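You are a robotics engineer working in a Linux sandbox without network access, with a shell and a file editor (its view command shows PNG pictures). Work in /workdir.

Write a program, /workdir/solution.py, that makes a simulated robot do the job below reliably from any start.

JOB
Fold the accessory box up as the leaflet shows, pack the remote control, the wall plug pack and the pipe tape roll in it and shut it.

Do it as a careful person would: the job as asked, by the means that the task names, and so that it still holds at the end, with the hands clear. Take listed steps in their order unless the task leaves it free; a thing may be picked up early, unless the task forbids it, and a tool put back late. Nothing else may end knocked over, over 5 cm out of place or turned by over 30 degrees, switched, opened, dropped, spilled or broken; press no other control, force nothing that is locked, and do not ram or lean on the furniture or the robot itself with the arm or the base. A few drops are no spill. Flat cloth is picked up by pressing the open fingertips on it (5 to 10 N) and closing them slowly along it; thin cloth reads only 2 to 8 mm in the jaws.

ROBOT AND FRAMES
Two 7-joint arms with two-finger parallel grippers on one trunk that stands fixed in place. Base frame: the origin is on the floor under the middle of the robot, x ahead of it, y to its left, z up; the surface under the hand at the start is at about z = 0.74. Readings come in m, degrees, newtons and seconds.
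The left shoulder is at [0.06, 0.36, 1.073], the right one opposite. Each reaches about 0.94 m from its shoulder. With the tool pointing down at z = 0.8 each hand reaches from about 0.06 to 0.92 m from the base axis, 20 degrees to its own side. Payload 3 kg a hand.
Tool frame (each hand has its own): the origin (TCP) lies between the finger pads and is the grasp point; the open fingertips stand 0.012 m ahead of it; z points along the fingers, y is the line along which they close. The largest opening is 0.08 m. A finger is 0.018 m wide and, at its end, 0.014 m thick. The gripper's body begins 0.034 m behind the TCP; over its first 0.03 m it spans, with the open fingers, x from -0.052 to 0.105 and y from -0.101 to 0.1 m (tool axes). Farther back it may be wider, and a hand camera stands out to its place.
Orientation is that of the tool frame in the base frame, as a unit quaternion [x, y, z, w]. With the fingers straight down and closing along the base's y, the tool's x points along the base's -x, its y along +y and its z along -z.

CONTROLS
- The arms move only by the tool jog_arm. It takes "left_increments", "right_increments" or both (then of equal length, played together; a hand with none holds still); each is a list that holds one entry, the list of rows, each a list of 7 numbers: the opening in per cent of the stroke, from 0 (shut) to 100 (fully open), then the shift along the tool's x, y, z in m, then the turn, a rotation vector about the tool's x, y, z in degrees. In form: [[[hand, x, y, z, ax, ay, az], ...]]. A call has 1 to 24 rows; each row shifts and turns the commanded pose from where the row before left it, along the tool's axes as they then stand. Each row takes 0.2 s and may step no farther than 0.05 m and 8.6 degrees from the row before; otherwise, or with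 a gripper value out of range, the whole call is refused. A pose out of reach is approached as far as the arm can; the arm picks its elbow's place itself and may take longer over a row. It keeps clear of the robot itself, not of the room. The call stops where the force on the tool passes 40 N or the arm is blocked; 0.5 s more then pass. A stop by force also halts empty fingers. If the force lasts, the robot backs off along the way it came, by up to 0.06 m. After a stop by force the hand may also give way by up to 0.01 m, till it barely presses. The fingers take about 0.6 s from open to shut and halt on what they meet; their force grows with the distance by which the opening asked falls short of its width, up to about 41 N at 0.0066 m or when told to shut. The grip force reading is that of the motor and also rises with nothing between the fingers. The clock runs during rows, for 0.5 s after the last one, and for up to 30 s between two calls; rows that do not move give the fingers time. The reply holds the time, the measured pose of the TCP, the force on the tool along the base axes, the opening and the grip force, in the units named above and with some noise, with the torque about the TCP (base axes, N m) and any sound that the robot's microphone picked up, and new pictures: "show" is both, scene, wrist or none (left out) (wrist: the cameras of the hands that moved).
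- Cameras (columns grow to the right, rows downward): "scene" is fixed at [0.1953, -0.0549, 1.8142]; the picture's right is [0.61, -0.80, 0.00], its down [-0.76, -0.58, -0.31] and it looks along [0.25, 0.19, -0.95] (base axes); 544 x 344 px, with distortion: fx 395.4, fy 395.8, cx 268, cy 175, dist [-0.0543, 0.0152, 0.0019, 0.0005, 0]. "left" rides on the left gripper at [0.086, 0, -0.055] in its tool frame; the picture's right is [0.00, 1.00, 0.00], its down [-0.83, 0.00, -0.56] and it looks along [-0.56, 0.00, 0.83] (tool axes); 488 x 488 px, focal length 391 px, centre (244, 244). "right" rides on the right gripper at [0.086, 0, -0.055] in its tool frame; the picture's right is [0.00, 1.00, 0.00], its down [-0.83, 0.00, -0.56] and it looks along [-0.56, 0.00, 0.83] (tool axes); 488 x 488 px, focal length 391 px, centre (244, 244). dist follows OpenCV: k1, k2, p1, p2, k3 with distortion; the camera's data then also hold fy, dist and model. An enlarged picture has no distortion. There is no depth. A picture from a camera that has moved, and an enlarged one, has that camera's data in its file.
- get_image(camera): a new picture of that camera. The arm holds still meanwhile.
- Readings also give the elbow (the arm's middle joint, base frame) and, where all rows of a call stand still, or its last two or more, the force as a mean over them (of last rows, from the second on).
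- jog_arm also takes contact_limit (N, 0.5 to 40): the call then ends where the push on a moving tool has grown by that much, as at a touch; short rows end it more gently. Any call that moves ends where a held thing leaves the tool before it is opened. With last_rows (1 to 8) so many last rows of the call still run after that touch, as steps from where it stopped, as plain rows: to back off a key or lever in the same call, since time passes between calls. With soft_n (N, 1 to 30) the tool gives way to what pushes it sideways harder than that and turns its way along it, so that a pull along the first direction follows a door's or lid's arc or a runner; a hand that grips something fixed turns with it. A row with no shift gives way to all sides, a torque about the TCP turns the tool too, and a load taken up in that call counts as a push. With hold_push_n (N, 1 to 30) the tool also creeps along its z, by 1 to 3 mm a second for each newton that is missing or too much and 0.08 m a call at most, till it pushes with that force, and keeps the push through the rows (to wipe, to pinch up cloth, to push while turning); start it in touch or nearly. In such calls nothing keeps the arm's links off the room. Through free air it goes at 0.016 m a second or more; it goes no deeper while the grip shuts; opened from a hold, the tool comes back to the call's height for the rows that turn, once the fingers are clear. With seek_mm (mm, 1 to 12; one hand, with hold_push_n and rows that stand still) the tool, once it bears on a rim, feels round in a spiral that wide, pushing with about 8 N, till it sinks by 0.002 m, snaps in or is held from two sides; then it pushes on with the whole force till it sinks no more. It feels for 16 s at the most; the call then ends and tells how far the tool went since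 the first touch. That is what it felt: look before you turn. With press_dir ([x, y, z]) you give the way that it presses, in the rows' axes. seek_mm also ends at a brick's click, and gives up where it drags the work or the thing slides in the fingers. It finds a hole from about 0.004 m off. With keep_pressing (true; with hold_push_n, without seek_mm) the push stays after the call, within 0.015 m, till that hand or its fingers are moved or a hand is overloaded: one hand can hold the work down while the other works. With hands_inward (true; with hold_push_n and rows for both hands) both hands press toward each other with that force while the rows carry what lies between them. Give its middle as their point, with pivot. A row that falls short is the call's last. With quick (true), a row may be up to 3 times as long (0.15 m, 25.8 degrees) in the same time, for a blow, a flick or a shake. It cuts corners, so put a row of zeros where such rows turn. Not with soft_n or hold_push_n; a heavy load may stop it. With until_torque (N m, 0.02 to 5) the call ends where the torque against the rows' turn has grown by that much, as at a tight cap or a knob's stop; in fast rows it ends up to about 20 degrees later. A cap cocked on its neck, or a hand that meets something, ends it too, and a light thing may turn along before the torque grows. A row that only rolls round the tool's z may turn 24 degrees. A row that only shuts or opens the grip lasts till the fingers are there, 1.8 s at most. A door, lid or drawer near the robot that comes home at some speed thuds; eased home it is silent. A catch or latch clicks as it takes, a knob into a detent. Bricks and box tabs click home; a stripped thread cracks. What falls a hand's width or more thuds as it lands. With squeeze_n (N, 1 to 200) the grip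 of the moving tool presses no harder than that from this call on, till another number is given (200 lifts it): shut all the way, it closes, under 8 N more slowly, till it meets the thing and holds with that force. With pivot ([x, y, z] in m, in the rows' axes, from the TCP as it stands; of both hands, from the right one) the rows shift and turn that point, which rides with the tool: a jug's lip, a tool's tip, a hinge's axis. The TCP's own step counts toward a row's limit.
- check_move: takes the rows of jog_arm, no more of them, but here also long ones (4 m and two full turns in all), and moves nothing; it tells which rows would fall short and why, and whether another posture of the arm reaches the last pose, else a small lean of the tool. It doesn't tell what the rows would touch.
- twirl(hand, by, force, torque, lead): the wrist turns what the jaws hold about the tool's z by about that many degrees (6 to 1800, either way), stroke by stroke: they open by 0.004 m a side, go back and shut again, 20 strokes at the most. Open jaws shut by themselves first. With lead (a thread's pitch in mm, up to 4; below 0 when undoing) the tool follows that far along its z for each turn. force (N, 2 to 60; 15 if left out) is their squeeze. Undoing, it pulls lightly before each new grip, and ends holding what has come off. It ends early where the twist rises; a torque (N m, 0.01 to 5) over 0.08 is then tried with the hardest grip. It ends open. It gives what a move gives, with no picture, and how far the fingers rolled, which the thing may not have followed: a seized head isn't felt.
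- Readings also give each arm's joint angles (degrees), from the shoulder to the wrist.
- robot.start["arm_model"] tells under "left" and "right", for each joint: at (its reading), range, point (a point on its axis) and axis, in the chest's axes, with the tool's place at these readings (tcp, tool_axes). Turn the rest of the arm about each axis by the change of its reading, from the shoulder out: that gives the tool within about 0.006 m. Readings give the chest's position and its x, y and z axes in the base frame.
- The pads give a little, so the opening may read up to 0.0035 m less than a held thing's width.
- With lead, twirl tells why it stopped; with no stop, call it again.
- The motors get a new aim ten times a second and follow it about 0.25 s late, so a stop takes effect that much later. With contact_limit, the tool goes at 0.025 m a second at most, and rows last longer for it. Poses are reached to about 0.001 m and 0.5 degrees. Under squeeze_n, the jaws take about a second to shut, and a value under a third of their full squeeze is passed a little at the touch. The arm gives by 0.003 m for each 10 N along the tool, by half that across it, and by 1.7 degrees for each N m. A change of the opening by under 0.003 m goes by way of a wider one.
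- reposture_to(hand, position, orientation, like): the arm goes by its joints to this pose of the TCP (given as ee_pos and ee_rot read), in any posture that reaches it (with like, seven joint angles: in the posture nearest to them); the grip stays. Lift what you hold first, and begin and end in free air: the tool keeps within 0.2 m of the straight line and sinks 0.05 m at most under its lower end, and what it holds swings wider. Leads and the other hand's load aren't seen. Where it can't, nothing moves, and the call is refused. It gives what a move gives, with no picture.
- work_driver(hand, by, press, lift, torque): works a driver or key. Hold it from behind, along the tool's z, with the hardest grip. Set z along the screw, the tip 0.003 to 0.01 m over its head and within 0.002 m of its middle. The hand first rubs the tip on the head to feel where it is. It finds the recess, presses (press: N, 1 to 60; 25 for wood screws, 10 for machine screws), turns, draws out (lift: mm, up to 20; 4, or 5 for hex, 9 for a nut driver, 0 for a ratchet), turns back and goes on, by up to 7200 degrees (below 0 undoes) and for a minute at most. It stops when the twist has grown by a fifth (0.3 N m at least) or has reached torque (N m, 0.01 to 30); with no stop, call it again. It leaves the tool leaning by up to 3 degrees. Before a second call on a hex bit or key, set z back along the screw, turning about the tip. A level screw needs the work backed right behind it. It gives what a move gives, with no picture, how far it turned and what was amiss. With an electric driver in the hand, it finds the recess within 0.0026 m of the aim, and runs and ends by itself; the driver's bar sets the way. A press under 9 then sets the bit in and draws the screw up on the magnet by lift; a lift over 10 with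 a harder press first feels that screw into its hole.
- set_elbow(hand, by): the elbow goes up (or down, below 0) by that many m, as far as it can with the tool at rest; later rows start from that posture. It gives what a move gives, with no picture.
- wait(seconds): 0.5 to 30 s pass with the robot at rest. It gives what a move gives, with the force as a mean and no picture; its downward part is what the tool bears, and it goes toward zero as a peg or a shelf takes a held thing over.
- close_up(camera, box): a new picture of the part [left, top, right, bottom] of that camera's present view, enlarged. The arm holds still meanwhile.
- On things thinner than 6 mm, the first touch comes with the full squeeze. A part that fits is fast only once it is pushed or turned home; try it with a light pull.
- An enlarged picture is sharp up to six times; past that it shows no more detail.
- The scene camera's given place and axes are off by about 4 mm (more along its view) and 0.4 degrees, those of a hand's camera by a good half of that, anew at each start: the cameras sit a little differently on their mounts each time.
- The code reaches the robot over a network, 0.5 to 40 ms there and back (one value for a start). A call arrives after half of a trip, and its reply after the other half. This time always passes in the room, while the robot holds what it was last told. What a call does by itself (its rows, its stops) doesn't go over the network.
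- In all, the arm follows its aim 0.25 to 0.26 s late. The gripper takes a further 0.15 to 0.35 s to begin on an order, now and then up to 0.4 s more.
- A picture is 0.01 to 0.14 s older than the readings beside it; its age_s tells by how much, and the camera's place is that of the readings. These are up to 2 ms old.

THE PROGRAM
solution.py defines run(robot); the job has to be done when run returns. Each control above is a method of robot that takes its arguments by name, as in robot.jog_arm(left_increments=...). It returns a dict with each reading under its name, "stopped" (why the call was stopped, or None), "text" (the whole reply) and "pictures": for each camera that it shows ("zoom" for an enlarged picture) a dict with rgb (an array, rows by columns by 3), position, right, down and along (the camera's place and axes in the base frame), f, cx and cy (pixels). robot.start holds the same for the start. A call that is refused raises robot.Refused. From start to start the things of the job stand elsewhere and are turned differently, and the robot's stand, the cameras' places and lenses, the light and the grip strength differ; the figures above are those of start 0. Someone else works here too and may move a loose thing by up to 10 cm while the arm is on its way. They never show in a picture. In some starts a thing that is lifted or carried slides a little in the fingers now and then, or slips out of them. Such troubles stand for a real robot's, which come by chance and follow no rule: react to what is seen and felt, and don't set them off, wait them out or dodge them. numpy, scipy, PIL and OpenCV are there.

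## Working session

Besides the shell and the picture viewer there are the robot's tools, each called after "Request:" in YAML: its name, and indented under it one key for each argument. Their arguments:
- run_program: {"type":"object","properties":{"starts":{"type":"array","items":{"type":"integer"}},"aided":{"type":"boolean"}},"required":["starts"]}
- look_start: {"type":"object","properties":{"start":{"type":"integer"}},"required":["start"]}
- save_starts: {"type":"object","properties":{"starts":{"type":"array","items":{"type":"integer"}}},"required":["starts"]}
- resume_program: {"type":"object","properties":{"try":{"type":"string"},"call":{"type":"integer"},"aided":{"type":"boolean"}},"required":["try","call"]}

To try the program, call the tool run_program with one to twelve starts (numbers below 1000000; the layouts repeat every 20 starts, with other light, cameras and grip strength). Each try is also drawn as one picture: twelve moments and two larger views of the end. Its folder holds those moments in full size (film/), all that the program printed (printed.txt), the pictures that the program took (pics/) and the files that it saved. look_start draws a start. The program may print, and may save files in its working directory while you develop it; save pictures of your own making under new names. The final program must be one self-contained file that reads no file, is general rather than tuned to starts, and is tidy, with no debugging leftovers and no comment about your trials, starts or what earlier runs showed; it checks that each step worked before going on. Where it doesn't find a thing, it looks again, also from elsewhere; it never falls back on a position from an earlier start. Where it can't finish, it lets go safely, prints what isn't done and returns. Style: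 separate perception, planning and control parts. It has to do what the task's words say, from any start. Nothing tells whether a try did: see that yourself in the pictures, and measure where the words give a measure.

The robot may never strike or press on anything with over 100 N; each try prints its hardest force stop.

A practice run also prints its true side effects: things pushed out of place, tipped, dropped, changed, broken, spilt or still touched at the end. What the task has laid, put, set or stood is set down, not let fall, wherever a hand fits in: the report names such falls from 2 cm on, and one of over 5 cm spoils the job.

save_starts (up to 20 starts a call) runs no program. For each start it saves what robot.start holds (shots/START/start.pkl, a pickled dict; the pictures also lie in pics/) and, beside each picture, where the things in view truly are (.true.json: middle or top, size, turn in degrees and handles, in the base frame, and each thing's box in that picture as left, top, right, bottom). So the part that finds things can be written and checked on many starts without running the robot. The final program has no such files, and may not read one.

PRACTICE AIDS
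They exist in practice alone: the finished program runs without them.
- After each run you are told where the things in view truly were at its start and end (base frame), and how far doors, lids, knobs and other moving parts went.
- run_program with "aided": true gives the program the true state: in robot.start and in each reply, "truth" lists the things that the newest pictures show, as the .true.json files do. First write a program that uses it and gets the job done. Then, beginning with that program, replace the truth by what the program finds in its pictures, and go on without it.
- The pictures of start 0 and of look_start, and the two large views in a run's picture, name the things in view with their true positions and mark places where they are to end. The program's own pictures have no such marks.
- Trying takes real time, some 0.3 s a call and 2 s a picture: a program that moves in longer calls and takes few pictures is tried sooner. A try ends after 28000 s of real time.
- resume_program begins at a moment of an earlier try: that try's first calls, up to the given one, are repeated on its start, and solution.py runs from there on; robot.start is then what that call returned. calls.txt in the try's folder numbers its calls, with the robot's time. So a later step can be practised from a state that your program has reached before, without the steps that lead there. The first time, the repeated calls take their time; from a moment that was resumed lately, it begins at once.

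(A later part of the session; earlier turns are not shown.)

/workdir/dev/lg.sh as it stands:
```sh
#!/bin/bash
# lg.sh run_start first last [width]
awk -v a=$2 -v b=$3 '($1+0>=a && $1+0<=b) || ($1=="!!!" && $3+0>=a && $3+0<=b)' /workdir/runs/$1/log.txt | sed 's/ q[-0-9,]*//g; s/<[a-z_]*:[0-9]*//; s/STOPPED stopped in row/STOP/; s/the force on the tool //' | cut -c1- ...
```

Request:
run_program:
  starts: [41,42,47,50,59,53,45,55,58,43]
  aided: true

```text
start 41: the program ran to its end; ended at 713 s after 333 calls; force stops 0; side effects: none; picture: runs/044_start41/film.png
truly, at the start (base frame, m): accessory box middle [0.458, -0.015, 0.741], turned -87.0 degrees; remote control middle [0.672, 0.346, 0.749], turned 169.0 degrees; accessory box inside top [0.462, -0.015, 0.743], turned -87.0 degrees; wall plug pack middle [0.729, -0.217, 0.751], turned 1.0 degrees; pipe tape roll middle [0.408, -0.331, 0.752], turned 105.0 degrees; accessory box left lid wing middle [0.638, 0.108, 0.741], turned to 0.0 degrees (shut 90.0, open 0.0); accessory box right inner wall middle [0.467, -0.219, 0.741], turned to 0.0 degrees (shut 90.0, open 0.0); accessory box right wall top middle [0.466, -0.185, 0.741], turned to 0.0 degrees (shut 90.0, open 0.0); accessory box left back ear middle [0.544, 0.116, 0.741], turned to 0.0 degrees (shut 90.0, open 0.0); accessory box right outer wall middle [0.464, -0.15, 0.741], turned to 0.0 degrees (shut 90.0, open 0.0); accessory box right back ear middle [0.556, -0.138, 0.741], turned to 0.0 degrees (shut 90.0, open 0.0); accessory box right front ear middle [0.372, -0.146, 0.741], turned to -0.0 degrees (shut 90.0, open 0.0); accessory box lid middle [0.643, -0.007, 0.741], turned to -0.0 degrees (shut 90.0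, open 0.0); accessory box left wall top middle [0.451, 0.155, 0.741], turned to 0.0 degrees (shut 90.0, open 0.0); accessory box left inner wall middle [0.449, 0.189, 0.741], turned to 0.0 degrees (shut 90.0, open 0.0); accessory box tuck flap middle [0.73, -0.003, 0.741], turned to -0.0 degrees (shut 90.0, open 0.0)
truly, at the end (base frame, m): accessory box middle [0.47, 0.005, 0.741], turned -87.0 degrees; accessory box left wall top middle [0.465, 0.105, 0.805], turned to 79.6 degrees (shut 90.0, open 0.0); accessory box right wall top middle [0.474, -0.095, 0.805], turned to 81.5 degrees (shut 90.0, open 0.0); accessory box left outer wall middle [0.465, 0.109, 0.773], turned to 89.6 degrees (shut 90.0, open 0.0); accessory box left lid wing middle [0.469, 0.094, 0.779], turned to 97.3 degrees (shut 90.0, open 0.0); accessory box left inner wall middle [0.465, 0.102, 0.775], turned to 99.6 degrees (shut 90.0, open 0.0); accessory box right outer wall middle [0.475, -0.098, 0.773], turned to 89.6 degrees (shut 90.0, open 0.0); accessory box right lid wing middle [0.477, -0.084, 0.779], turned to 94.9 degrees (shut 90.0, open 0.0); accessory box left front ear middle [0.428, 0.104, 0.775], turned to 89.7 degrees (shut 90.0, open 0.0); accessory box right inner wall middle [0.474, -0.091, 0.775], turned to 97.8 degrees (shut 90.0, open 0.0); accessory box right front ear middle [0.437, -0.096, 0.775], turned to 89.9 degrees (shut 90.0, open 0.0); accessory box lid middle [0.473, 0.006, 0.802], turned to 93.7 degrees (shut 90.0, open 0.0); accessory box back wall middle [0.532, 0.008, 0.773], turned to 88.5 degrees (shut 90.0, open 0.0); accessory box tuck flap middle [0.412, 0.003, 0.772], turned to 85.4 degrees (shut 90.0, open 0.0); accessory box front wall middle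 [0.405, 0.002, 0.773], turned to 83.6 degrees (shut 90.0, open 0.0)
truly, parts that move: accessory box left lid wing turns from 90 (shut) to 0 (open) degrees: 0 at the start, -0.6 to 172 on the way, 97.3 at the end; accessory box right inner wall turns from 90 (shut) to 0 (open) degrees: 0 at the start, 0 to 109.3 on the way, 97.8 at the end; accessory box right wall top turns from 90 (shut) to 0 (open) degrees: 0 at the start, 0 to 97.5 on the way, 81.5 at the end; accessory box left back ear turns from 90 (shut) to 0 (open) degrees: 0 at the start, 0 to 159 on the way, 89.5 at the end; accessory box right outer wall turns from 90 (shut) to 0 (open) degrees: 0 at the start, -2.7 to 90.5 on the way, 89.6 at the end; accessory box right back ear turns from 90 (shut) to 0 (open) degrees: 0 at the start, -3.9 to 158.8 on the way, 89.5 at the end; accessory box right front ear turns from 90 (shut) to 0 (open) degrees: -0 at the start, -0 to 163.5 on the way, 89.9 at the end; accessory box lid turns from 90 (shut) to 0 (open) degrees: -0 at the start, -88.8 to 93.7 on the way, 93.7 at the end
The box is folded, packed and shut.

start 42: the program ran to its end; ended at 646 s after 294 calls; force stops 5, the hardest at 49 N; side effects: none; picture: runs/044_start42/film.png
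truly, at the start (base frame, m): accessory box middle [0.386, 0.0, 0.741], turned -62.0 degrees; remote control middle [0.53, 0.352, 0.749], turned -32.0 degrees; accessory box inside top [0.39, 0.002, 0.743], turned -62.0 degrees; wall plug pack middle [0.491, -0.41, 0.751], turned -62.0 degrees; pipe tape roll middle [0.603, -0.213, 0.752], turned -113.0 degrees; accessory box right inner wall middle [0.482, -0.181, 0.741], turned to 0.0 degrees (shut 90.0, open 0.0); accessory box right wall top middle [0.466, -0.15, 0.741], turned to 0.0 degrees (shut 90.0, open 0.0); accessory box right outer wall middle [0.449, -0.119, 0.741], turned to 0.0 degrees (shut 90.0, open 0.0); accessory box right back ear middle [0.527, -0.07, 0.741], turned to 0.0 degrees (shut 90.0, open 0.0); accessory box right front ear middle [0.365, -0.156, 0.741], turned to -0.0 degrees (shut 90.0, open 0.0); accessory box left lid wing middle [0.496, 0.189, 0.741], turned to 0.0 degrees (shut 90.0, open 0.0); accessory box lid middle [0.549, 0.086, 0.741], turned to -0.0 degrees (shut 90.0, open 0.0); accessory box right lid wing middle [0.604, -0.016, 0.741], turned to 0.0 degrees (shut 90.0, open 0.0); accessory box tuck flap middle [0.627, 0.127, 0.741], turned to -0.0 degrees (shut 90.0, open 0.0); accessory box left back ear middle [0.408, 0.155, 0.741], turned to 0.0 degrees (shut 90.0, open 0.0); accessory box back wall middle [0.469, 0.043, 0.741], turned to -0.0 degrees (shut 90.0, open 0.0)
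truly, at the end (base frame, m): accessory box middle [0.461, -0.003, 0.741], turned -90.0 degrees; remote control middle [0.53, 0.352, 0.749], turned -32.0 degrees; accessory box inside top [0.465, -0.003, 0.743], turned -90.0 degrees; wall plug pack middle [0.491, -0.41, 0.751], turned -62.0 degrees; pipe tape roll middle [0.651, -0.4, 0.752], turned -113.0 degrees; accessory box right lid wing middle [0.522, -0.119, 0.865], turned to 0.2 degrees (shut 90.0, open 0.0); accessory box left lid wing middle [0.522, 0.112, 0.865], turned to 1.1 degrees (shut 90.0, open 0.0); accessory box tuck flap middle [0.515, -0.003, 0.952], turned to 0.2 degrees (shut 90.0, open 0.0); accessory box right inner wall middle [0.461, -0.128, 0.815], turned to 7.0 degrees (shut 90.0, open 0.0); accessory box right wall top middle [0.461, -0.15, 0.789], turned to 77.7 degrees (shut 90.0, open 0.0); accessory box left wall top middle [0.461, 0.097, 0.805], turned to 80.2 degrees (shut 90.0, open 0.0); accessory box lid middle [0.522, -0.003, 0.864], turned to 9.0 degrees (shut 90.0, open 0.0); accessory box right outer wall middle [0.461, -0.129, 0.764], turned to 44.4 degrees (shut 90.0, open 0.0); accessory box left outer wall middle [0.461, 0.1, 0.773], turned to 89.6 degrees (shut 90.0, open 0.0); accessory box right back ear middle [0.497, -0.103, 0.774], turned to 90.7 degrees (shut 90.0, open 0.0); accessory box left inner wall middle [0.461, 0.093, 0.775], turned to 99.0 degrees (shut 90.0, open 0.0)
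truly, parts that move: accessory box right inner wall turns from 90 (shut) to 0 (open) degrees: 0 at the start, -31.1 to 110.5 on the way, 7 at the end; accessory box right wall top turns from 90 (shut) to 0 (open) degrees: 0 at the start, 0 to 137.9 on the way, 77.7 at the end; accessory box right outer wall turns from 90 (shut) to 0 (open) degrees: 0 at the start, -2.6 to 90.5 on the way, 44.4 at the end; accessory box right back ear turns from 90 (shut) to 0 (open) degrees: 0 at the start, -3.9 to 158.2 on the way, 90.7 at the end; accessory box right front ear turns from 90 (shut) to 0 (open) degrees: -0 at the start, -0 to 165.3 on the way, 90.1 at the end; accessory box left lid wing turns from 90 (shut) to 0 (open) degrees: 0 at the start, 0 to 1.7 on the way, 1.1 at the end; accessory box lid turns from 90 (shut) to 0 (open) degrees: -0 at the start, -0.2 to 23 on the way, 9 at the end; accessory box right lid wing turns from 90 (shut) to 0 (open) degrees: 0 at the start, 0 to 0.3 on the way, 0.2 at the end
!!! FAIL 190 ['press_tabs_home', 'squeeze_side_wall'] the right inner wall is not between the jaws
!!! FAIL 211 ['fold_side_wall', 'roll_inner_wall'] stopped in row 2 (right hand): the force on the tool passed its limit at 44 N (the readings are from
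!!! FAIL 231 ['roll_inner_wall', 'go'] stopped in row 5 (right hand): the force on the tool passed its limit at 42 N (the readings are from
!!! FAIL 249 ['roll_inner_wall', 'go'] stopped in row 5 (right hand): the force on the tool passed its limit at 44 N (the readings are from
!!! FAIL 266 ['roll_inner_wall', 'go'] stopped in row 5 (right hand): the force on the tool passed its limit at 49 N (the readings are from
!!! FAIL 283 ['roll_inner_wall', 'go'] stopped in row 5 (right hand): the force on the tool passed its limit at 45 N (the readings are from
Gave up locking the other side wall: stopped in row 5 (right hand): the force on the tool passed its limit at 45 N (the readings are from after the stop); the commanded pose is now the measured one. Not done: locking the other side wall, folding the first lid wing, folding the other lid wing, folding the tuck flap, packing the remote control, packing the wall plug pack, packing the pipe tape roll, bringing the lid forward, shutting the lid.

start 47: the program ran to its end; ended at 770 s after 368 calls; force stops 0; side effects: none; picture: runs/044_start47/film.png
truly, at the start (base frame, m): accessory box middle [0.379, -0.05, 0.741], turned -65.0 degrees; remote control middle [0.603, 0.313, 0.749], turned -34.0 degrees; accessory box inside top [0.383, -0.049, 0.743], turned -65.0 degrees; wall plug pack middle [0.372, -0.399, 0.751], turned 35.0 degrees; pipe tape roll middle [0.331, -0.284, 0.752], turned -143.0 degrees; accessory box left back ear middle [0.407, 0.104, 0.741], turned to 0.0 degrees (shut 90.0, open 0.0); accessory box right inner wall middle [0.467, -0.235, 0.741], turned to 0.0 degrees (shut 90.0, open 0.0); accessory box left outer wall middle [0.321, 0.072, 0.741], turned to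 0.0 degrees (shut 90.0, open 0.0); accessory box right wall top middle [0.452, -0.204, 0.741], turned to 0.0 degrees (shut 90.0, open 0.0); accessory box back wall middle [0.464, -0.01, 0.741], turned to -0.0 degrees (shut 90.0, open 0.0); accessory box left wall top middle [0.306, 0.103, 0.741], turned to 0.0 degrees (shut 90.0, open 0.0); accessory box left lid wing middle [0.497, 0.134, 0.741], turned to 0.0 degrees (shut 90.0, open 0.0); accessory box right outer wall middle [0.437, -0.172, 0.741], turned to 0.0 degrees (shut 90.0, open 0.0); accessory box left inner wall middle [0.292, 0.134, 0.741], turned to 0.0 degrees (shut 90.0, open 0.0); accessory box lid middle [0.546, 0.029, 0.741], turned to -0.0 degrees (shut 90.0, open 0.0); accessory box right front ear middle [0.351, -0.205, 0.741], turned to -0.0 degrees (shut 90.0, open 0.0)
truly, at the end (base frame, m): accessory box left wall top middle [0.456, 0.105, 0.805], turned to 80.6 degrees (shut 90.0, open 0.0); accessory box right wall top middle [0.473, -0.095, 0.805], turned to 81.0 degrees (shut 90.0, open 0.0); accessory box left outer wall middle [0.455, 0.108, 0.773], turned to 89.6 degrees (shut 90.0, open 0.0); accessory box left lid wing middle [0.46, 0.094, 0.779], turned to 97.4 degrees (shut 90.0, open 0.0); accessory box left inner wall middle [0.456, 0.101, 0.775], turned to 98.7 degrees (shut 90.0, open 0.0); accessory box right outer wall middle [0.473, -0.098, 0.773], turned to 89.6 degrees (shut 90.0, open 0.0); accessory box right lid wing middle [0.476, -0.084, 0.779], turned to 95.0 degrees (shut 90.0, open 0.0); accessory box right front ear middle [0.435, -0.098, 0.775], turned to 89.9 degrees (shut 90.0, open 0.0); accessory box right inner wall middle [0.472, -0.091, 0.775],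 turned to 98.3 degrees (shut 90.0, open 0.0); accessory box left front ear middle [0.418, 0.102, 0.775], turned to 89.9 degrees (shut 90.0, open 0.0); accessory box lid middle [0.468, 0.005, 0.802], turned to 94.3 degrees (shut 90.0, open 0.0); accessory box back wall middle [0.527, 0.01, 0.773], turned to 87.8 degrees (shut 90.0, open 0.0); accessory box tuck flap middle [0.407, 0.0, 0.772], turned to 84.7 degrees (shut 90.0, open 0.0); accessory box front wall middle [0.399, 0.0, 0.773], turned to 83.6 degrees (shut 90.0, open 0.0); leaflet middle [0.797, -0.036, 0.873], turned -88.0 degrees
truly, parts that move: accessory box left back ear turns from 90 (shut) to 0 (open) degrees: 0 at the start, 0 to 160.2 on the way, 89.5 at the end; accessory box right inner wall turns from 90 (shut) to 0 (open) degrees: 0 at the start, 0 to 110.2 on the way, 98.3 at the end; accessory box left outer wall turns from 90 (shut) to 0 (open) degrees: 0 at the start, -0.1 to 90.5 on the way, 89.6 at the end; accessory box right wall top turns from 90 (shut) to 0 (open) degrees: 0 at the start, 0 to 81 on the way, 81 at the end; accessory box back wall turns from 90 (shut) to 0 (open) degrees: -0 at the start, -0 to 139.6 on the way, 87.8 at the end; accessory box left wall top turns from 90 (shut) to 0 (open) degrees: 0 at the start, 0 to 97.2 on the way, 80.6 at the end; accessory box left lid wing turns from 90 (shut) to 0 (open) degrees: 0 at the start, -0.5 to 172 on the way, 97.4 at the end; accessory box right outer wall turns from 90 (shut) to 0 (open) degrees: 0 at the start, -2.5 to 90.5 on the way, 89.6 at the end
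The box is folded, packed and shut.

start 50: the program ran to its end; ended at 708 s after 324 calls; force stops 0; side effects: none; picture: runs/044_start50/film.png
truly, at the start (base frame, m): accessory box middle [0.432, -0.058, 0.741], turned -80.0 degrees; remote control middle [0.551, 0.322, 0.749], turned -83.0 degrees; accessory box inside top [0.436, -0.058, 0.743], turned -80.0 degrees; wall plug pack middle [0.634, -0.331, 0.751], turned -69.0 degrees; pipe tape roll middle [0.486, -0.386, 0.752], turned 104.0 degrees; accessory box right inner wall middle [0.468, -0.259, 0.741], turned to 0.0 degrees (shut 90.0, open 0.0); accessory box right wall top middle [0.462, -0.226, 0.741], turned to 0.0 degrees (shut 90.0, open 0.0); accessory box right outer wall middle [0.455, -0.191, 0.741], turned to 0.0 degrees (shut 90.0, open 0.0); accessory box right back ear middle [0.544, -0.168, 0.741], turned to 0.0 degrees (shut 90.0, open 0.0); accessory box left back ear middle [0.5, 0.083, 0.741], turned to 0.0 degrees (shut 90.0, open 0.0); accessory box right front ear middle [0.364, -0.2, 0.741], turned to -0.0 degrees (shut 90.0, open 0.0); accessory box left outer wall middle [0.408, 0.075, 0.741], turned to 0.0 degrees (shut 90.0, open 0.0); accessory box left wall top middle [0.402, 0.109, 0.741], turned to 0.0 degrees (shut 90.0, open 0.0); accessory box left inner wall middle [0.396, 0.143, 0.741], turned to 0.0 degrees (shut 90.0, open 0.0); accessory box left lid wing middle [0.594, 0.088, 0.741], turned to 0.0 degrees (shut 90.0, open 0.0); accessory box back wall middle [0.524, -0.042, 0.741], turned to -0.0 degrees (shut 90.0, open 0.0)
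truly, at the end (base frame, m): accessory box left wall top middle [0.452, 0.104, 0.805], turned to 79.2 degrees (shut 90.0, open 0.0); accessory box right wall top middle [0.472, -0.095, 0.805], turned to 82.3 degrees (shut 90.0, open 0.0); accessory box left outer wall middle [0.452, 0.108, 0.773], turned to 89.6 degrees (shut 90.0, open 0.0); accessory box left lid wing middle [0.457, 0.094, 0.779], turned to 97.4 degrees (shut 90.0, open 0.0); accessory box left inner wall middle [0.452, 0.101, 0.775], turned to 100.0 degrees (shut 90.0, open 0.0); accessory box right outer wall middle [0.472, -0.098, 0.773], turned to 89.6 degrees (shut 90.0, open 0.0); accessory box right lid wing middle [0.475, -0.084, 0.779], turned to 95.9 degrees (shut 90.0, open 0.0); accessory box right front ear middle [0.434, -0.099, 0.775], turned to 89.8 degrees (shut 90.0, open 0.0); accessory box right inner wall middle [0.471, -0.091, 0.774], turned to 97.0 degrees (shut 90.0, open 0.0); accessory box left front ear middle [0.415, 0.101, 0.775], turned to 89.6 degrees (shut 90.0, open 0.0); accessory box lid middle [0.466, 0.005, 0.802], turned to 94.4 degrees (shut 90.0, open 0.0); accessory box back wall middle [0.524, 0.011, 0.773], turned to 87.8 degrees (shut 90.0, open 0.0); accessory box tuck flap middle [0.405, -0.001, 0.772], turned to 84.6 degrees (shut 90.0, open 0.0); accessory box front wall middle [0.397, -0.002, 0.773], turned to 83.7 degrees (shut 90.0, open 0.0)
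truly, parts that move: accessory box right inner wall turns from 90 (shut) to 0 (open) degrees: 0 at the start, 0 to 104.7 on the way, 97 at the end; accessory box right wall top turns from 90 (shut) to 0 (open) degrees: 0 at the start, 0 to 82.3 on the way, 82.3 at the end; accessory box right outer wall turns from 90 (shut) to 0 (open) degrees: 0 at the start, -2.7 to 90.5 on the way, 89.6 at the end; accessory box right back ear turns from 90 (shut) to 0 (open) degrees: 0 at the start, -3.6 to 159.9 on the way, 89.5 at the end; accessory box left back ear turns from 90 (shut) to 0 (open) degrees: 0 at the start, 0 to 159.9 on the way, 89.5 at the end; accessory box right front ear turns from 90 (shut) to 0 (open) degrees: -0 at the start, -0 to 161 on the way, 89.8 at the end; accessory box left outer wall turns from 90 (shut) to 0 (open) degrees: 0 at the start, -0.2 to 90.6 on the way, 89.6 at the end; accessory box left wall top turns from 90 (shut) to 0 (open) degrees: 0 at the start, 0 to 80.7 on the way, 79.2 at the end
The box is folded, packed and shut.

start 59: the program ran to its end; ended at 755 s after 347 calls; force stops 0; side effects: none; picture: runs/044_start59/film.png
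truly, at the start (base frame, m): accessory box middle [0.36, -0.066, 0.741], turned -62.0 degrees; remote control middle [0.48, 0.384, 0.749], turned 45.0 degrees; accessory box inside top [0.363, -0.064, 0.743], turned -62.0 degrees; wall plug pack middle [0.348, -0.383, 0.751], turned 142.0 degrees; pipe tape roll middle [0.681, -0.311, 0.752], turned 24.0 degrees; accessory box left lid wing middle [0.47, 0.123, 0.741], turned to 0.0 degrees (shut 90.0, open 0.0); accessory box lid middle [0.523, 0.02, 0.741], turned to -0.0 degrees (shut 90.0, open 0.0); accessory box tuck flap middle [0.601, 0.061, 0.741], turned to -0.0 degrees (shut 90.0, open 0.0); accessory box left back ear middle [0.382, 0.09, 0.741], turned to 0.0 degrees (shut 90.0, open 0.0); accessory box back wall middle [0.442, -0.022, 0.741], turned to -0.0 degrees (shut 90.0, open 0.0); accessory box right inner wall middle [0.455, -0.247, 0.741], turned to 0.0 degrees (shut 90.0, open 0.0); accessory box right wall top middle [0.439, -0.216, 0.741], turned to 0.0 degrees (shut 90.0, open 0.0); accessory box right lid wing middle [0.578, -0.082, 0.741], turned to 0.0 degrees (shut 90.0, open 0.0); accessory box left outer wall middle [0.297, 0.054, 0.741], turned to 0.0 degrees (shut 90.0, open 0.0); leaflet middle [0.784, -0.01, 0.873], turned -92.0 degrees; accessory box right outer wall middle [0.423, -0.185, 0.741], turned to 0.0 degrees (shut 90.0, open 0.0)
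truly, at the end (base frame, m): accessory box middle [0.449, 0.005, 0.741], turned -85.0 degrees; accessory box left wall top middle [0.441, 0.105, 0.805], turned to 81.6 degrees (shut 90.0, open 0.0); accessory box right wall top middle [0.457, -0.095, 0.805], turned to 79.9 degrees (shut 90.0, open 0.0); accessory box left lid wing middle [0.446, 0.095, 0.779], turned to 95.0 degrees (shut 90.0, open 0.0); accessory box left outer wall middle [0.44, 0.108, 0.773], turned to 89.6 degrees (shut 90.0, open 0.0); accessory box left inner wall middle [0.441, 0.101, 0.774], turned to 97.7 degrees (shut 90.0, open 0.0); accessory box right outer wall middle [0.457, -0.098, 0.773], turned to 89.6 degrees (shut 90.0, open 0.0); accessory box right lid wing middle [0.46, -0.084, 0.779], turned to 96.9 degrees (shut 90.0, open 0.0); accessory box right inner wall middle [0.457, -0.091, 0.775], turned to 99.3 degrees (shut 90.0, open 0.0); accessory box right front ear middle [0.42, -0.098, 0.775], turned to 89.7 degrees (shut 90.0, open 0.0); accessory box left front ear middle [0.403, 0.101, 0.775], turned to 89.9 degrees (shut 90.0, open 0.0); accessory box lid middle [0.453, 0.005, 0.802], turned to 94.6 degrees (shut 90.0, open 0.0); accessory box back wall middle [0.511, 0.01, 0.773], turned to 87.6 degrees (shut 90.0, open 0.0); accessory box tuck flap middle [0.392, 0.0, 0.772], turned to 84.5 degrees (shut 90.0, open 0.0); accessory box front wall middle [0.384, -0.001, 0.773], turned to 83.7 degrees (shut 90.0, open 0.0)
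truly, parts that move: accessory box left lid wing turns from 90 (shut) to 0 (open) degrees: 0 at the start, 0 to 172 on the way, 95 at the end; accessory box lid turns from 90 (shut) to 0 (open) degrees: -0 at the start, -89.7 to 94.6 on the way, 94.6 at the end; accessory box tuck flap turns from 90 (shut) to 0 (open) degrees: -0 at the start, -1.9 to 110.6 on the way, 84.5 at the end; accessory box left back ear turns from 90 (shut) to 0 (open) degrees: 0 at the start, -3.4 to 158 on the way, 89.5 at the end; accessory box back wall turns from 90 (shut) to 0 (open) degrees: -0 at the start, -0 to 139.6 on the way, 87.6 at the end; accessory box right inner wall turns from 90 (shut) to 0 (open) degrees: 0 at the start, 0 to 109.8 on the way, 99.3 at the end; accessory box right wall top turns from 90 (shut) to 0 (open) degrees: 0 at the start, 0 to 91.5 on the way, 79.9 at the end; accessory box right lid wing turns from 90 (shut) to 0 (open) degrees: 0 at the start, -0.3 to 172 on the way, 96.9 at the end
The box is folded, packed and shut.

start 53: the program ran to its end; ended at 717 s after 336 calls; force stops 0; side effects: none; picture: runs/044_start53/film.png
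truly, at the start (base frame, m): accessory box middle [0.491, -0.05, 0.741], turned -106.0 degrees; remote control middle [0.487, 0.395, 0.749], turned 20.0 degrees; accessory box inside top [0.495, -0.051, 0.743], turned -106.0 degrees; wall plug pack middle [0.726, -0.297, 0.751], turned 158.0 degrees; pipe tape roll middle [0.549, -0.344, 0.752], turned 45.0 degrees; accessory box left inner wall middle [0.546, 0.147, 0.741], turned to 0.0 degrees (shut 90.0, open 0.0); accessory box left wall top middle [0.536, 0.114, 0.741], turned to 0.0 degrees (shut 90.0, open 0.0); accessory box left outer wall middle [0.527, 0.08, 0.741], turned to 0.0 degrees (shut 90.0, open 0.0); accessory box left back ear middle [0.613, 0.048, 0.741], turned to 0.0 degrees (shut 90.0, open 0.0); accessory box left front ear middle [0.437, 0.098, 0.741], turned to -0.0 degrees (shut 90.0, open 0.0); accessory box right inner wall middle [0.436, -0.246, 0.741], turned to 0.0 degrees (shut 90.0, open 0.0); accessory box left lid wing middle [0.7, 0.011, 0.741], turned to 0.0 degrees (shut 90.0, open 0.0); accessory box right wall top middle [0.445, -0.213, 0.741], turned to 0.0 degrees (shut 90.0, open 0.0); accessory box right back ear middle [0.545, -0.197, 0.741], turned to 0.0 degrees (shut 90.0, open 0.0); accessory box back wall middle [0.58, -0.075, 0.741], turned to -0.0 degrees (shut 90.0, open 0.0); accessory box right outer wall middle [0.454, -0.18, 0.741], turned to 0.0 degrees (shut 90.0, open 0.0)
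truly, at the end (base frame, m): accessory box left wall top middle [0.455, 0.106, 0.805], turned to 80.7 degrees (shut 90.0, open 0.0); accessory box right wall top middle [0.47, -0.094, 0.805], turned to 79.5 degrees (shut 90.0, open 0.0); accessory box left lid wing middle [0.459, 0.096, 0.779], turned to 95.2 degrees (shut 90.0, open 0.0); accessory box left outer wall middle [0.454, 0.109, 0.773], turned to 89.6 degrees (shut 90.0, open 0.0); accessory box left inner wall middle [0.455, 0.102, 0.775], turned to 98.6 degrees (shut 90.0, open 0.0); accessory box right outer wall middle [0.47, -0.097, 0.773], turned to 89.6 degrees (shut 90.0, open 0.0); accessory box right lid wing middle [0.472, -0.083, 0.779], turned to 96.0 degrees (shut 90.0, open 0.0); accessory box right front ear middle [0.432, -0.097, 0.775], turned to 89.7 degrees (shut 90.0, open 0.0); accessory box right inner wall middle [0.469, -0.09, 0.775], turned to 99.7 degrees (shut 90.0, open 0.0); accessory box left front ear middle [0.417, 0.103, 0.775], turned to 89.8 degrees (shut 90.0, open 0.0); accessory box lid middle [0.466, 0.006, 0.802], turned to 93.9 degrees (shut 90.0, open 0.0); accessory box back wall middle [0.524, 0.011, 0.773], turned to 88.3 degrees (shut 90.0, open 0.0); accessory box tuck flap middle [0.405, 0.002, 0.772], turned to 85.2 degrees (shut 90.0, open 0.0); accessory box front wall middle [0.397, 0.001, 0.773], turned to 83.6 degrees (shut 90.0, open 0.0)
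truly, parts that move: accessory box left inner wall turns from 90 (shut) to 0 (open) degrees: 0 at the start, 0 to 109.8 on the way, 98.6 at the end; accessory box left wall top turns from 90 (shut) to 0 (open) degrees: 0 at the start, 0 to 95.6 on the way, 80.7 at the end; accessory box left outer wall turns from 90 (shut) to 0 (open) degrees: 0 at the start, -2.6 to 90.5 on the way, 89.6 at the end; accessory box left back ear turns from 90 (shut) to 0 (open) degrees: 0 at the start, -3.7 to 160.1 on the way, 89.5 at the end; accessory box left front ear turns from 90 (shut) to 0 (open) degrees: -0 at the start, -0 to 162.3 on the way, 89.8 at the end; accessory box right inner wall turns from 90 (shut) to 0 (open) degrees: 0 at the start, 0 to 109.8 on the way, 99.7 at the end; accessory box left lid wing turns from 90 (shut) to 0 (open) degrees: 0 at the start, 0 to 172 on the way, 95.2 at the end; accessory box right wall top turns from 90 (shut) to 0 (open) degrees: 0 at the start, 0 to 93.3 on the way, 79.5 at the end
The box is folded, packed and shut.

start 45: the program ran to its end; ended at 739 s after 352 calls; force stops 0; side effects: none; picture: runs/044_start45/film.png
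truly, at the start (base frame, m): accessory box middle [0.447, -0.026, 0.741], turned -91.0 degrees; remote control middle [0.367, 0.353, 0.749], turned -74.0 degrees; accessory box inside top [0.451, -0.026, 0.743], turned -91.0 degrees; wall plug pack middle [0.587, -0.264, 0.751], turned 143.0 degrees; pipe tape roll middle [0.488, -0.338, 0.752], turned 22.0 degrees; accessory box right inner wall middle [0.443, -0.23, 0.741], turned to 0.0 degrees (shut 90.0, open 0.0); accessory box right wall top middle [0.444, -0.195, 0.741], turned to 0.0 degrees (shut 90.0, open 0.0); accessory box right outer wall middle [0.445, -0.161, 0.741], turned to 0.0 degrees (shut 90.0, open 0.0); accessory box right back ear middle [0.536, -0.155, 0.741], turned to 0.0 degrees (shut 90.0, open 0.0); accessory box left back ear middle [0.541, 0.1, 0.741], turned to 0.0 degrees (shut 90.0, open 0.0); accessory box left lid wing middle [0.635, 0.086, 0.741], turned to 0.0 degrees (shut 90.0, open 0.0); accessory box left outer wall middle [0.45, 0.109, 0.741], turned to 0.0 degrees (shut 90.0, open 0.0); accessory box left wall top middle [0.451, 0.144, 0.741], turned to 0.0 degrees (shut 90.0, open 0.0); accessory box left inner wall middle [0.451, 0.178, 0.741], turned to 0.0 degrees (shut 90.0, open 0.0); accessory box right lid wing middle [0.63, -0.145, 0.741], turned to 0.0 degrees (shut 90.0, open 0.0); accessory box right front ear middle [0.353, -0.151, 0.741], turned to -0.0 degrees (shut 90.0, open 0.0)
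truly, at the end (base frame, m): accessory box middle [0.466, 0.005, 0.741], turned -87.0 degrees; accessory box left wall top middle [0.461, 0.105, 0.805], turned to 79.3 degrees (shut 90.0, open 0.0); accessory box right wall top middle [0.471, -0.095, 0.805], turned to 81.7 degrees (shut 90.0, open 0.0); accessory box left outer wall middle [0.461, 0.109, 0.773], turned to 89.6 degrees (shut 90.0, open 0.0); accessory box left lid wing middle [0.466, 0.094, 0.779], turned to 97.5 degrees (shut 90.0, open 0.0); accessory box left inner wall middle [0.461, 0.101, 0.775], turned to 100.0 degrees (shut 90.0, open 0.0); accessory box right outer wall middle [0.472, -0.098, 0.773], turned to 89.6 degrees (shut 90.0, open 0.0); accessory box right lid wing middle [0.475, -0.084, 0.779], turned to 95.2 degrees (shut 90.0, open 0.0); accessory box left front ear middle [0.424, 0.103, 0.775], turned to 89.6 degrees (shut 90.0, open 0.0); accessory box right inner wall middle [0.471, -0.091, 0.774], turned to 97.6 degrees (shut 90.0, open 0.0); accessory box right front ear middle [0.434, -0.097, 0.775], turned to 89.9 degrees (shut 90.0, open 0.0); accessory box lid middle [0.47, 0.005, 0.802], turned to 94.5 degrees (shut 90.0, open 0.0); accessory box back wall middle [0.529, 0.008, 0.773], turned to 87.7 degrees (shut 90.0, open 0.0); accessory box tuck flap middle [0.409, 0.002, 0.772], turned to 84.6 degrees (shut 90.0, open 0.0); accessory box front wall middle [0.401, 0.002, 0.773], turned to 83.7 degrees (shut 90.0, open 0.0)
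truly, parts that move: accessory box right inner wall turns from 90 (shut) to 0 (open) degrees: 0 at the start, 0 to 110 on the way, 97.6 at the end; accessory box right wall top turns from 90 (shut) to 0 (open) degrees: 0 at the start, 0 to 97 on the way, 81.7 at the end; accessory box right outer wall turns from 90 (shut) to 0 (open) degrees: 0 at the start, -2.6 to 90.5 on the way, 89.6 at the end; accessory box right back ear turns from 90 (shut) to 0 (open) degrees: 0 at the start, -3.9 to 159.7 on the way, 89.7 at the end; accessory box left back ear turns from 90 (shut) to 0 (open) degrees: 0 at the start, 0 to 160.4 on the way, 89.5 at the end; accessory box left lid wing turns from 90 (shut) to 0 (open) degrees: 0 at the start, 0 to 172 on the way, 97.5 at the end; accessory box left outer wall turns from 90 (shut) to 0 (open) degrees: 0 at the start, 0 to 90.6 on the way, 89.6 at the end; accessory box left wall top turns from 90 (shut) to 0 (open) degrees: 0 at the start, 0 to 83.1 on the way, 79.3 at the end
The box is folded, packed and shut.

start 55: the program ran to its end; ended at 333 s after 148 calls; force stops 0; side effects: none; picture: runs/044_start55/film.png
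truly, at the start (base frame, m): accessory box middle [0.419, -0.085, 0.741], turned -82.0 degrees; remote control middle [0.452, 0.399, 0.749], turned 161.0 degrees; accessory box inside top [0.423, -0.084, 0.743], turned -82.0 degrees; wall plug pack middle [0.516, -0.469, 0.751], turned -43.0 degrees; pipe tape roll middle [0.591, -0.316, 0.752], turned -72.0 degrees; accessory box left lid wing middle [0.586, 0.056, 0.741], turned to 0.0 degrees (shut 90.0, open 0.0); accessory box left back ear middle [0.491, 0.054, 0.741], turned to 0.0 degrees (shut 90.0, open 0.0); accessory box right inner wall middle [0.448, -0.287, 0.741], turned to 0.0 degrees (shut 90.0, open 0.0); accessory box right wall top middle [0.443, -0.253, 0.741], turned to 0.0 degrees (shut 90.0, open 0.0); accessory box right outer wall middle [0.438, -0.218, 0.741], turned to 0.0 degrees (shut 90.0, open 0.0); accessory box left inner wall middle [0.389, 0.117, 0.741], turned to 0.0 degrees (shut 90.0, open 0.0); accessory box left wall top middle [0.394, 0.083, 0.741], turned to 0.0 degrees (shut 90.0, open 0.0); accessory box left outer wall middle [0.399, 0.049, 0.741], turned to 0.0 degrees (shut 90.0, open 0.0); accessory box lid middle [0.601, -0.058, 0.741], turned to -0.0 degrees (shut 90.0, open 0.0); accessory box right front ear middle [0.346, -0.224, 0.741], turned to -0.0 degrees (shut 90.0, open 0.0); accessory box right back ear middle [0.528, -0.198, 0.741], turned to 0.0 degrees (shut 90.0, open 0.0)
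truly, at the end (base frame, m): accessory box middle [0.433, 0.007, 0.798], turned -89.0 degrees; remote control middle [0.452, 0.399, 0.749], turned 161.0 degrees; accessory box inside top [0.436, 0.007, 0.795], turned -89.0 degrees; wall plug pack middle [0.516, -0.469, 0.751], turned -43.0 degrees; pipe tape roll middle [0.591, -0.316, 0.752], turned -72.0 degrees; accessory box left front ear middle [0.408, 0.134, 0.884], turned to 0.0 degrees (shut 90.0, open 0.0); accessory box right front ear middle [0.412, -0.121, 0.884], turned to -0.0 degrees (shut 90.0, open 0.0); accessory box left inner wall middle [0.431, 0.211, 0.798], turned to -0.0 degrees (shut 90.0, open 0.0); accessory box right inner wall middle [0.436, -0.197, 0.798], turned to 0.0 degrees (shut 90.0, open 0.0); accessory box left wall top middle [0.431, 0.177, 0.798], turned to -0.0 degrees (shut 90.0, open 0.0); accessory box right wall top middle [0.436, -0.163, 0.798], turned to 0.0 degrees (shut 90.0, open 0.0); accessory box left outer wall middle [0.432, 0.142, 0.798], turned to 0.2 degrees (shut 90.0, open 0.0); accessory box front wall middle [0.41, 0.007, 0.885], turned to 27.9 degrees (shut 90.0, open 0.0); accessory box right outer wall middle [0.435, -0.128, 0.798], turned to 0.1 degrees (shut 90.0, open 0.0); accessory box left back ear middle [0.487, 0.135, 0.742], turned to 0.1 degrees (shut 90.0, open 0.0); accessory box right back ear middle [0.49, -0.119, 0.742], turned to 0.0 degrees (shut 90.0, open 0.0)
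truly, parts that move: accessory box left lid wing turns from 90 (shut) to 0 (open) degrees: 0 at the start, 0 to 0.3 on the way, 0.3 at the end; accessory box left back ear turns from 90 (shut) to 0 (open) degrees: 0 at the start, -3.7 to 0.3 on the way, 0.1 at the end; accessory box right inner wall turns from 90 (shut) to 0 (open) degrees: 0 at the start, 0 to 0 on the way, 0 at the end; accessory box right wall top turns from 90 (shut) to 0 (open) degrees: 0 at the start, 0 to 0 on the way, 0 at the end; accessory box right outer wall turns from 90 (shut) to 0 (open) degrees: 0 at the start, 0 to 1.1 on the way, 0.1 at the end; accessory box left inner wall turns from 90 (shut) to 0 (open) degrees: 0 at the start, 0 to 0 on the way, -0 at the end; accessory box left wall top turns from 90 (shut) to 0 (open) degrees: 0 at the start, 0 to 0 on the way, -0 at the end; accessory box left outer wall turns from 90 (shut) to 0 (open) degrees: 0 at the start, -2.6 to 0.5 on the way, 0.2 at the end
!!! FAIL 74 ['renew_hold', 'check_hold'] the left hand does not have the front wall in its jaws
Gave up folding the back wall: the box is not seen. Not done: folding the back wall, folding in the first two ears, folding in the other two ears, locking the first side wall, locking the other side wall, folding the first lid wing, folding the other lid wing, folding the tuck flap, packing the remote control, packing the wall plug pack, packing the pipe tape roll, bringing the lid forward, shutting the lid.

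start 58: the program ran to its end; ended at 730 s after 351 calls; force stops 0; side effects: none; picture: runs/044_start58/film.png
truly, at the start (base frame, m): accessory box middle [0.469, -0.015, 0.741], turned -98.0 degrees; remote control middle [0.497, 0.345, 0.749], turned 107.0 degrees; accessory box inside top [0.473, -0.016, 0.743], turned -98.0 degrees; wall plug pack middle [0.572, -0.291, 0.751], turned -22.0 degrees; pipe tape roll middle [0.721, -0.224, 0.752], turned -123.0 degrees; accessory box left inner wall middle [0.497, 0.187, 0.741], turned to 0.0 degrees (shut 90.0, open 0.0); accessory box left back ear middle [0.577, 0.098, 0.741], turned to 0.0 degrees (shut 90.0, open 0.0); accessory box left wall top middle [0.492, 0.153, 0.741], turned to 0.0 degrees (shut 90.0, open 0.0); accessory box left outer wall middle [0.487, 0.119, 0.741], turned to 0.0 degrees (shut 90.0, open 0.0); accessory box left lid wing middle [0.668, 0.074, 0.741], turned to 0.0 degrees (shut 90.0, open 0.0); accessory box left front ear middle [0.395, 0.124, 0.741], turned to -0.0 degrees (shut 90.0, open 0.0); accessory box back wall middle [0.561, -0.028, 0.741], turned to -0.0 degrees (shut 90.0, open 0.0); accessory box lid middle [0.651, -0.04, 0.741], turned to -0.0 degrees (shut 90.0, open 0.0); accessory box right back ear middle [0.542, -0.154, 0.741], turned to 0.0 degrees (shut 90.0, open 0.0); accessory box right lid wing middle [0.636, -0.155, 0.741], turned to 0.0 degrees (shut 90.0, open 0.0); accessory box right inner wall middle [0.441, -0.217, 0.741], turned to 0.0 degrees (shut 90.0, open 0.0)
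truly, at the end (base frame, m): accessory box left wall top middle [0.456, 0.102, 0.805], turned to 81.4 degrees (shut 90.0, open 0.0); accessory box right wall top middle [0.474, -0.098, 0.805], turned to 80.8 degrees (shut 90.0, open 0.0); accessory box left lid wing middle [0.46, 0.092, 0.779], turned to 94.7 degrees (shut 90.0, open 0.0); accessory box left outer wall middle [0.456, 0.105, 0.773], turned to 89.6 degrees (shut 90.0, open 0.0); accessory box right outer wall middle [0.474, -0.101, 0.773], turned to 89.6 degrees (shut 90.0, open 0.0); accessory box left inner wall middle [0.456, 0.098, 0.775], turned to 97.9 degrees (shut 90.0, open 0.0); accessory box right front ear middle [0.437, -0.101, 0.775], turned to 89.8 degrees (shut 90.0, open 0.0); accessory box right lid wing middle [0.476, -0.087, 0.779], turned to 97.5 degrees (shut 90.0, open 0.0); accessory box right inner wall middle [0.474, -0.094, 0.775], turned to 98.5 degrees (shut 90.0, open 0.0); accessory box left front ear middle [0.419, 0.098, 0.775], turned to 89.9 degrees (shut 90.0, open 0.0); accessory box lid middle [0.468, 0.002, 0.802], turned to 93.9 degrees (shut 90.0, open 0.0); accessory box back wall middle [0.527, 0.007, 0.773], turned to 88.3 degrees (shut 90.0, open 0.0); accessory box tuck flap middle [0.408, -0.003, 0.772], turned to 85.3 degrees (shut 90.0, open 0.0); accessory box front wall middle [0.4, -0.004, 0.773], turned to 83.7 degrees (shut 90.0, open 0.0)
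truly, parts that move: accessory box left inner wall turns from 90 (shut) to 0 (open) degrees: 0 at the start, 0 to 102.8 on the way, 97.9 at the end; accessory box left back ear turns from 90 (shut) to 0 (open) degrees: 0 at the start, -3.6 to 160.5 on the way, 89.5 at the end; accessory box left wall top turns from 90 (shut) to 0 (open) degrees: 0 at the start, 0 to 81.4 on the way, 81.4 at the end; accessory box left outer wall turns from 90 (shut) to 0 (open) degrees: 0 at the start, -2.6 to 90.5 on the way, 89.6 at the end; accessory box left lid wing turns from 90 (shut) to 0 (open) degrees: 0 at the start, 0 to 172 on the way, 94.7 at the end; accessory box left front ear turns from 90 (shut) to 0 (open) degrees: -0 at the start, -0 to 162.2 on the way, 89.9 at the end; accessory box back wall turns from 90 (shut) to 0 (open) degrees: -0 at the start, -0.1 to 139.7 on the way, 88.3 at the end; accessory box lid turns from 90 (shut) to 0 (open) degrees: -0 at the start, -90.4 to 93.9 on the way, 93.9 at the end
The box is folded, packed and shut.

start 43: the program ran to its end; ended at 718 s after 335 calls; force stops 0; side effects: none; picture: runs/044_start43/film.png
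truly, at the start (base frame, m): accessory box middle [0.47, 0.021, 0.741], turned -90.0 degrees; remote control middle [0.48, 0.391, 0.749], turned -99.0 degrees; accessory box inside top [0.474, 0.021, 0.743], turned -90.0 degrees; wall plug pack middle [0.726, -0.282, 0.751], turned -122.0 degrees; pipe tape roll middle [0.503, -0.321, 0.752], turned 91.0 degrees; accessory box left outer wall middle [0.469, 0.156, 0.741], turned to 0.0 degrees (shut 90.0, open 0.0); accessory box left wall top middle [0.469, 0.191, 0.741], turned to 0.0 degrees (shut 90.0, open 0.0); accessory box left back ear middle [0.561, 0.149, 0.741], turned to 0.0 degrees (shut 90.0, open 0.0); accessory box left inner wall middle [0.469, 0.225, 0.741], turned to 0.0 degrees (shut 90.0, open 0.0); accessory box left front ear middle [0.377, 0.148, 0.741], turned to -0.0 degrees (shut 90.0, open 0.0); accessory box back wall middle [0.563, 0.021, 0.741], turned to -0.0 degrees (shut 90.0, open 0.0); accessory box left lid wing middle [0.655, 0.138, 0.741], turned to 0.0 degrees (shut 90.0, open 0.0); accessory box right inner wall middle [0.471, -0.183, 0.741], turned to 0.0 degrees (shut 90.0, open 0.0); accessory box front wall middle [0.377, 0.02, 0.741], turned to 0.0 degrees (shut 90.0, open 0.0); accessory box right back ear middle [0.563, -0.106, 0.741], turned to 0.0 degrees (shut 90.0, open 0.0); accessory box lid middle [0.654, 0.022, 0.741], turned to -0.0 degrees (shut 90.0, open 0.0)
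truly, at the end (base frame, m): accessory box left wall top middle [0.46, 0.107, 0.805], turned to 80.3 degrees (shut 90.0, open 0.0); accessory box right wall top middle [0.473, -0.093, 0.805], turned to 80.1 degrees (shut 90.0, open 0.0); accessory box left outer wall middle [0.46, 0.11, 0.773], turned to 89.6 degrees (shut 90.0, open 0.0); accessory box left lid wing middle [0.465, 0.096, 0.779], turned to 96.9 degrees (shut 90.0, open 0.0); accessory box left inner wall middle [0.46, 0.103, 0.775], turned to 99.0 degrees (shut 90.0, open 0.0); accessory box right outer wall middle [0.473, -0.097, 0.773], turned to 89.6 degrees (shut 90.0, open 0.0); accessory box right lid wing middle [0.476, -0.083, 0.779], turned to 94.8 degrees (shut 90.0, open 0.0); accessory box left front ear middle [0.423, 0.104, 0.775], turned to 89.8 degrees (shut 90.0, open 0.0); accessory box right front ear middle [0.435, -0.095, 0.775], turned to 89.8 degrees (shut 90.0, open 0.0); accessory box right inner wall middle [0.473, -0.089, 0.775], turned to 99.1 degrees (shut 90.0, open 0.0); accessory box lid middle [0.47, 0.007, 0.802], turned to 94.4 degrees (shut 90.0, open 0.0); accessory box back wall middle [0.529, 0.011, 0.773], turned to 87.8 degrees (shut 90.0, open 0.0); accessory box tuck flap middle [0.409, 0.003, 0.772], turned to 84.7 degrees (shut 90.0, open 0.0); accessory box front wall middle [0.402, 0.003, 0.773], turned to 83.6 degrees (shut 90.0, open 0.0)
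truly, parts that move: accessory box left outer wall turns from 90 (shut) to 0 (open) degrees: 0 at the start, -2.7 to 90.5 on the way, 89.6 at the end; accessory box left wall top turns from 90 (shut) to 0 (open) degrees: 0 at the start, -0.1 to 96.6 on the way, 80.3 at the end; accessory box left back ear turns from 90 (shut) to 0 (open) degrees: 0 at the start, -3.6 to 160.1 on the way, 89.5 at the end; accessory box left inner wall turns from 90 (shut) to 0 (open) degrees: 0 at the start, 0 to 109.8 on the way, 99 at the end; accessory box left front ear turns from 90 (shut) to 0 (open) degrees: -0 at the start, -0 to 163.4 on the way, 89.8 at the end; accessory box back wall turns from 90 (shut) to 0 (open) degrees: -0 at the start, -0 to 139.6 on the way, 87.8 at the end; accessory box left lid wing turns from 90 (shut) to 0 (open) degrees: 0 at the start, 0 to 172 on the way, 96.9 at the end; accessory box right inner wall turns from 90 (shut) to 0 (open) degrees: 0 at the start, 0 to 109.6 on the way, 99.1 at the end
The box is folded, packed and shut.
```

```bash
cd /workdir; dev/lg.sh 044_start55 56 90 230; echo; grep -c . runs/044_start55/log.txt; grep SEEN runs/044_start55/log.txt | tail -5 | cut -c1-200
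```

```text
 56 135.8 swing_base_over:7  | l [-61.8,69.5,30.8] F[-1,-1,9] o2.7 | r [114.0,-79.8,60.0] F[-1,0,-1] o0.1
 57 137.2 swing_base_over:8  | l [-61.9,69.5,30.8] F[0,-1,6] o2.7 | r [113.6,-79.9,12.0] F[0,0,0] o0.1
 58 138.7 pin:2 box[0,0,1]y0 | l [-61.9,69.6,30.8] F[0,-1,6] o2.7 | r [114.0,-80.0,8.2] F[0,0,1] o0.1
 59 140.4 pin:3  | l [-62.0,69.6,30.8] F[0,-1,6] o2.7 | r [114.2,-79.9,6.3] F[-3,0,10] o0.1
 60 141.9 pin:3  | l [-62.0,69.6,30.8] F[0,-1,6] o2.7 | r [114.3,-79.9,6.0] F[-3,0,15] o0.1
 61 143.2 pin:3  | l [-62.0,69.6,30.8] F[0,-1,6] o2.7 | r [114.3,-79.9,6.0] F[-2,-1,15] o0.1
 62 148.1 swing_base_over:10 box[72,1,63]y-180t96 bw=96 fw=6 l=1 rbe=1 row=1 rw=1 | l [87.1,70.4,152.3] F[0,2,16] o3.1 | r [115.8,-80.9,6.2] F[4,-1,13] o0.1
 63 149.2 swing_base_over:11 box[73,1,63]y-180t96 l=0 row=0 | l [87.6,70.3,152.3] F[0,4,16] o3.0 | r [112.9,-80.8,9.2] F[0,0,0] o0.1
 64 152.5 swing_base_over:12 fw=5 | l [87.9,70.1,152.2] F[0,4,16] o3.0 | r [168.9,-328.3,209.7] F[1,1,0] o0.1
 65 155.4 swing_base_over:13 box[99,1,52]y-180t125 bw=125 fw=0 | l [152.6,69.6,125.9] F[2,0,7] o2.9
 66 156.7 swing_base_over:16 box[105,1,46]y-180t134 bw=134 fw=-8 | l [166.3,69.8,113.2] F[0,1,4] o2.9
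 67 158.0 swing_base_over:16 box[112,1,44]y-180t143 bw=138 fw=-16 lbe=-1 low=-2 l=5 | l [179.0,70.1,104.0] F[3,1,12] o2.9
 68 159.3 swing_base_over:16 box[112,0,45]y-180t161 bw=140 fw=-34 lbe=-3 low=-3 l=21 | l [188.2,69.7,87.9] F[4,0,10] o2.9
 69 165.8 swing_base_over:18 box[112,0,45]y-180t162 fw=-35 lbe=-4 low=-2 l=22 | l [188.1,69.8,87.2] F[4,0,9] o2.9
 70 171.2 swing_base_over:19 box[-2,0,48]y0t49 bw=67 fw=41 lbe=0 low=0 l=8 | l [-42.7,69.9,123.3] F[-1,1,2] o2.9
 71 172.7 swing_base_over:19 box[-21,1,22]y0t20 fw=69 | l [-79.8,70.3,71.7] F[-1,0,1] o2.9
 72 174.6 set_down:1 box[0,1,2]y0 fw=89 | l [-61.6,70.3,30.2] F[-1,2,2] o2.9
 73 176.1 renew_hold:2 box[13,0,3]y-1t1 bw=68 fw=66 | l [-61.5,70.3,29.7] F[0,0,1] o10.9
 74 183.3 renew_hold:3 box[9,2,2]y2t1 fw=77 | l [-61.2,70.2,30.0] F[0,0,1] o6.2
!!! FAIL 74 ['renew_hold', 'check_hold'] the left hand does not have the front wall in its jaws
 75 184.3 withdraw:12 box[8,3,3]y1t1 | l [-61.9,70.7,30.7] F[0,-1,1] o6.2
 76 186.5 withdraw:14 box[21,0,10]y-1t8 fw=35 | l [-61.9,70.6,30.8] F[0,0,0] o26.1
 77 189.4 withdraw:15 box[44,0,52]y1t54 bw=67 fw=29 | l [-7.7,69.7,132.0] F[0,1,-1] o26.0
 78 191.1 withdraw:12 box[44,0,52]y1t55 | r [194.0,-329.9,211.6] F[0,0,0] o0.1
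 79 192.0 withdraw:15 box[43,0,52]y1t55
 80 194.7 go_to_lookout:3 box[47,7,58]y1t66 fw=28 rbe=0 | l [47.0,229.7,319.6] F[0,0,0] o26.0 | r [193.3,-329.2,211.7] F[0,1,0] o0.1
 81 196.2 go_to_lookout:5  | l [47.0,230.0,319.7] F[0,0,0] o80.1
 82 199.5 go_to_lookout:3  | r [47.0,-230.5,319.7] F[-2,0,0] o0.1
 83 201.0 go_to_lookout:5  | r [47.2,-230.4,319.7] F[0,0,0] o80.3
 84 201.9 look_again:4 
 84 SEEN fit 0.36 bw 0/? l 0/? t 0/? low 0/0 liw 0/-0 row 0/0 riw 0/0 fw 89/28 err [47.3, 7.0] 1.4
 85 208.0 go_to_lookout:3  | l [107.3,269.9,369.6] F[1,0,0] o80.1
 86 209.1 go_to_lookout:3  | r [107.2,-269.3,369.6] F[0,0,-1] o80.3
 87 210.0 look_again:4 
 87 SEEN fit 0.38 bw 0/? l 0/? t 0/? low 0/0 liw 0/-0 row 0/0 riw 0/0 fw 89/28 err [47.3, 7.0] 1.4
 88 217.1 go_to_lookout:3 bw=66 | l [17.6,190.3,269.6] F[0,0,0] o80.1 | r [107.2,-269.7,369.9] F[-1,0,0] o80.3
 89 218.4 go_to_lookout:3  | l [17.2,190.1,270.1] F[0,-1,0] o80.1 | r [17.6,-190.1,269.9] F[0,1,0] o80.3
 90 219.3 look_again:4  | l [17.4,189.9,270.4] F[0,0,0] o80.1 | r [17.3,-190.0,269.5] F[0,0,0] o80.3
 90 SEEN fit 0.42 bw 0/? l 0/? t 0/? low 0/0 liw 0/-0 row 0/0 riw 0/0 fw 89/28 err [47.3, 7.0] 1.4

171
126 SEEN fit 0.37 bw 0/? l 0/? t 0/? low 0/0 liw 0/-0 row 0/0 riw 0/0 fw 89/28 err [47.3, 7.0] 1.4
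129 SEEN fit 0.42 bw 0/? l 0/? t 0/? low 0/0 liw 0/-0 row 0/0 riw 0/0 fw 89/28 err [47.3, 7.0] 1.4
136 SEEN fit 0.34 bw 0/? l 0/? t 0/? low 0/0 liw 0/-0 row 0/0 riw 0/0 fw 89/28 err [47.3, 7.0] 1.4
139 SEEN fit 0.38 bw 0/? l 0/? t 0/? low 0/0 liw 0/-0 row 0/0 riw 0/0 fw 89/28 err [47.3, 7.0] 1.4
142 SEEN fit 0.39 bw 0/? l 0/? t 0/? low 0/0 liw 0/-0 row 0/0 riw 0/0 fw 89/28 err [47.3, 7.0] 1.4
```

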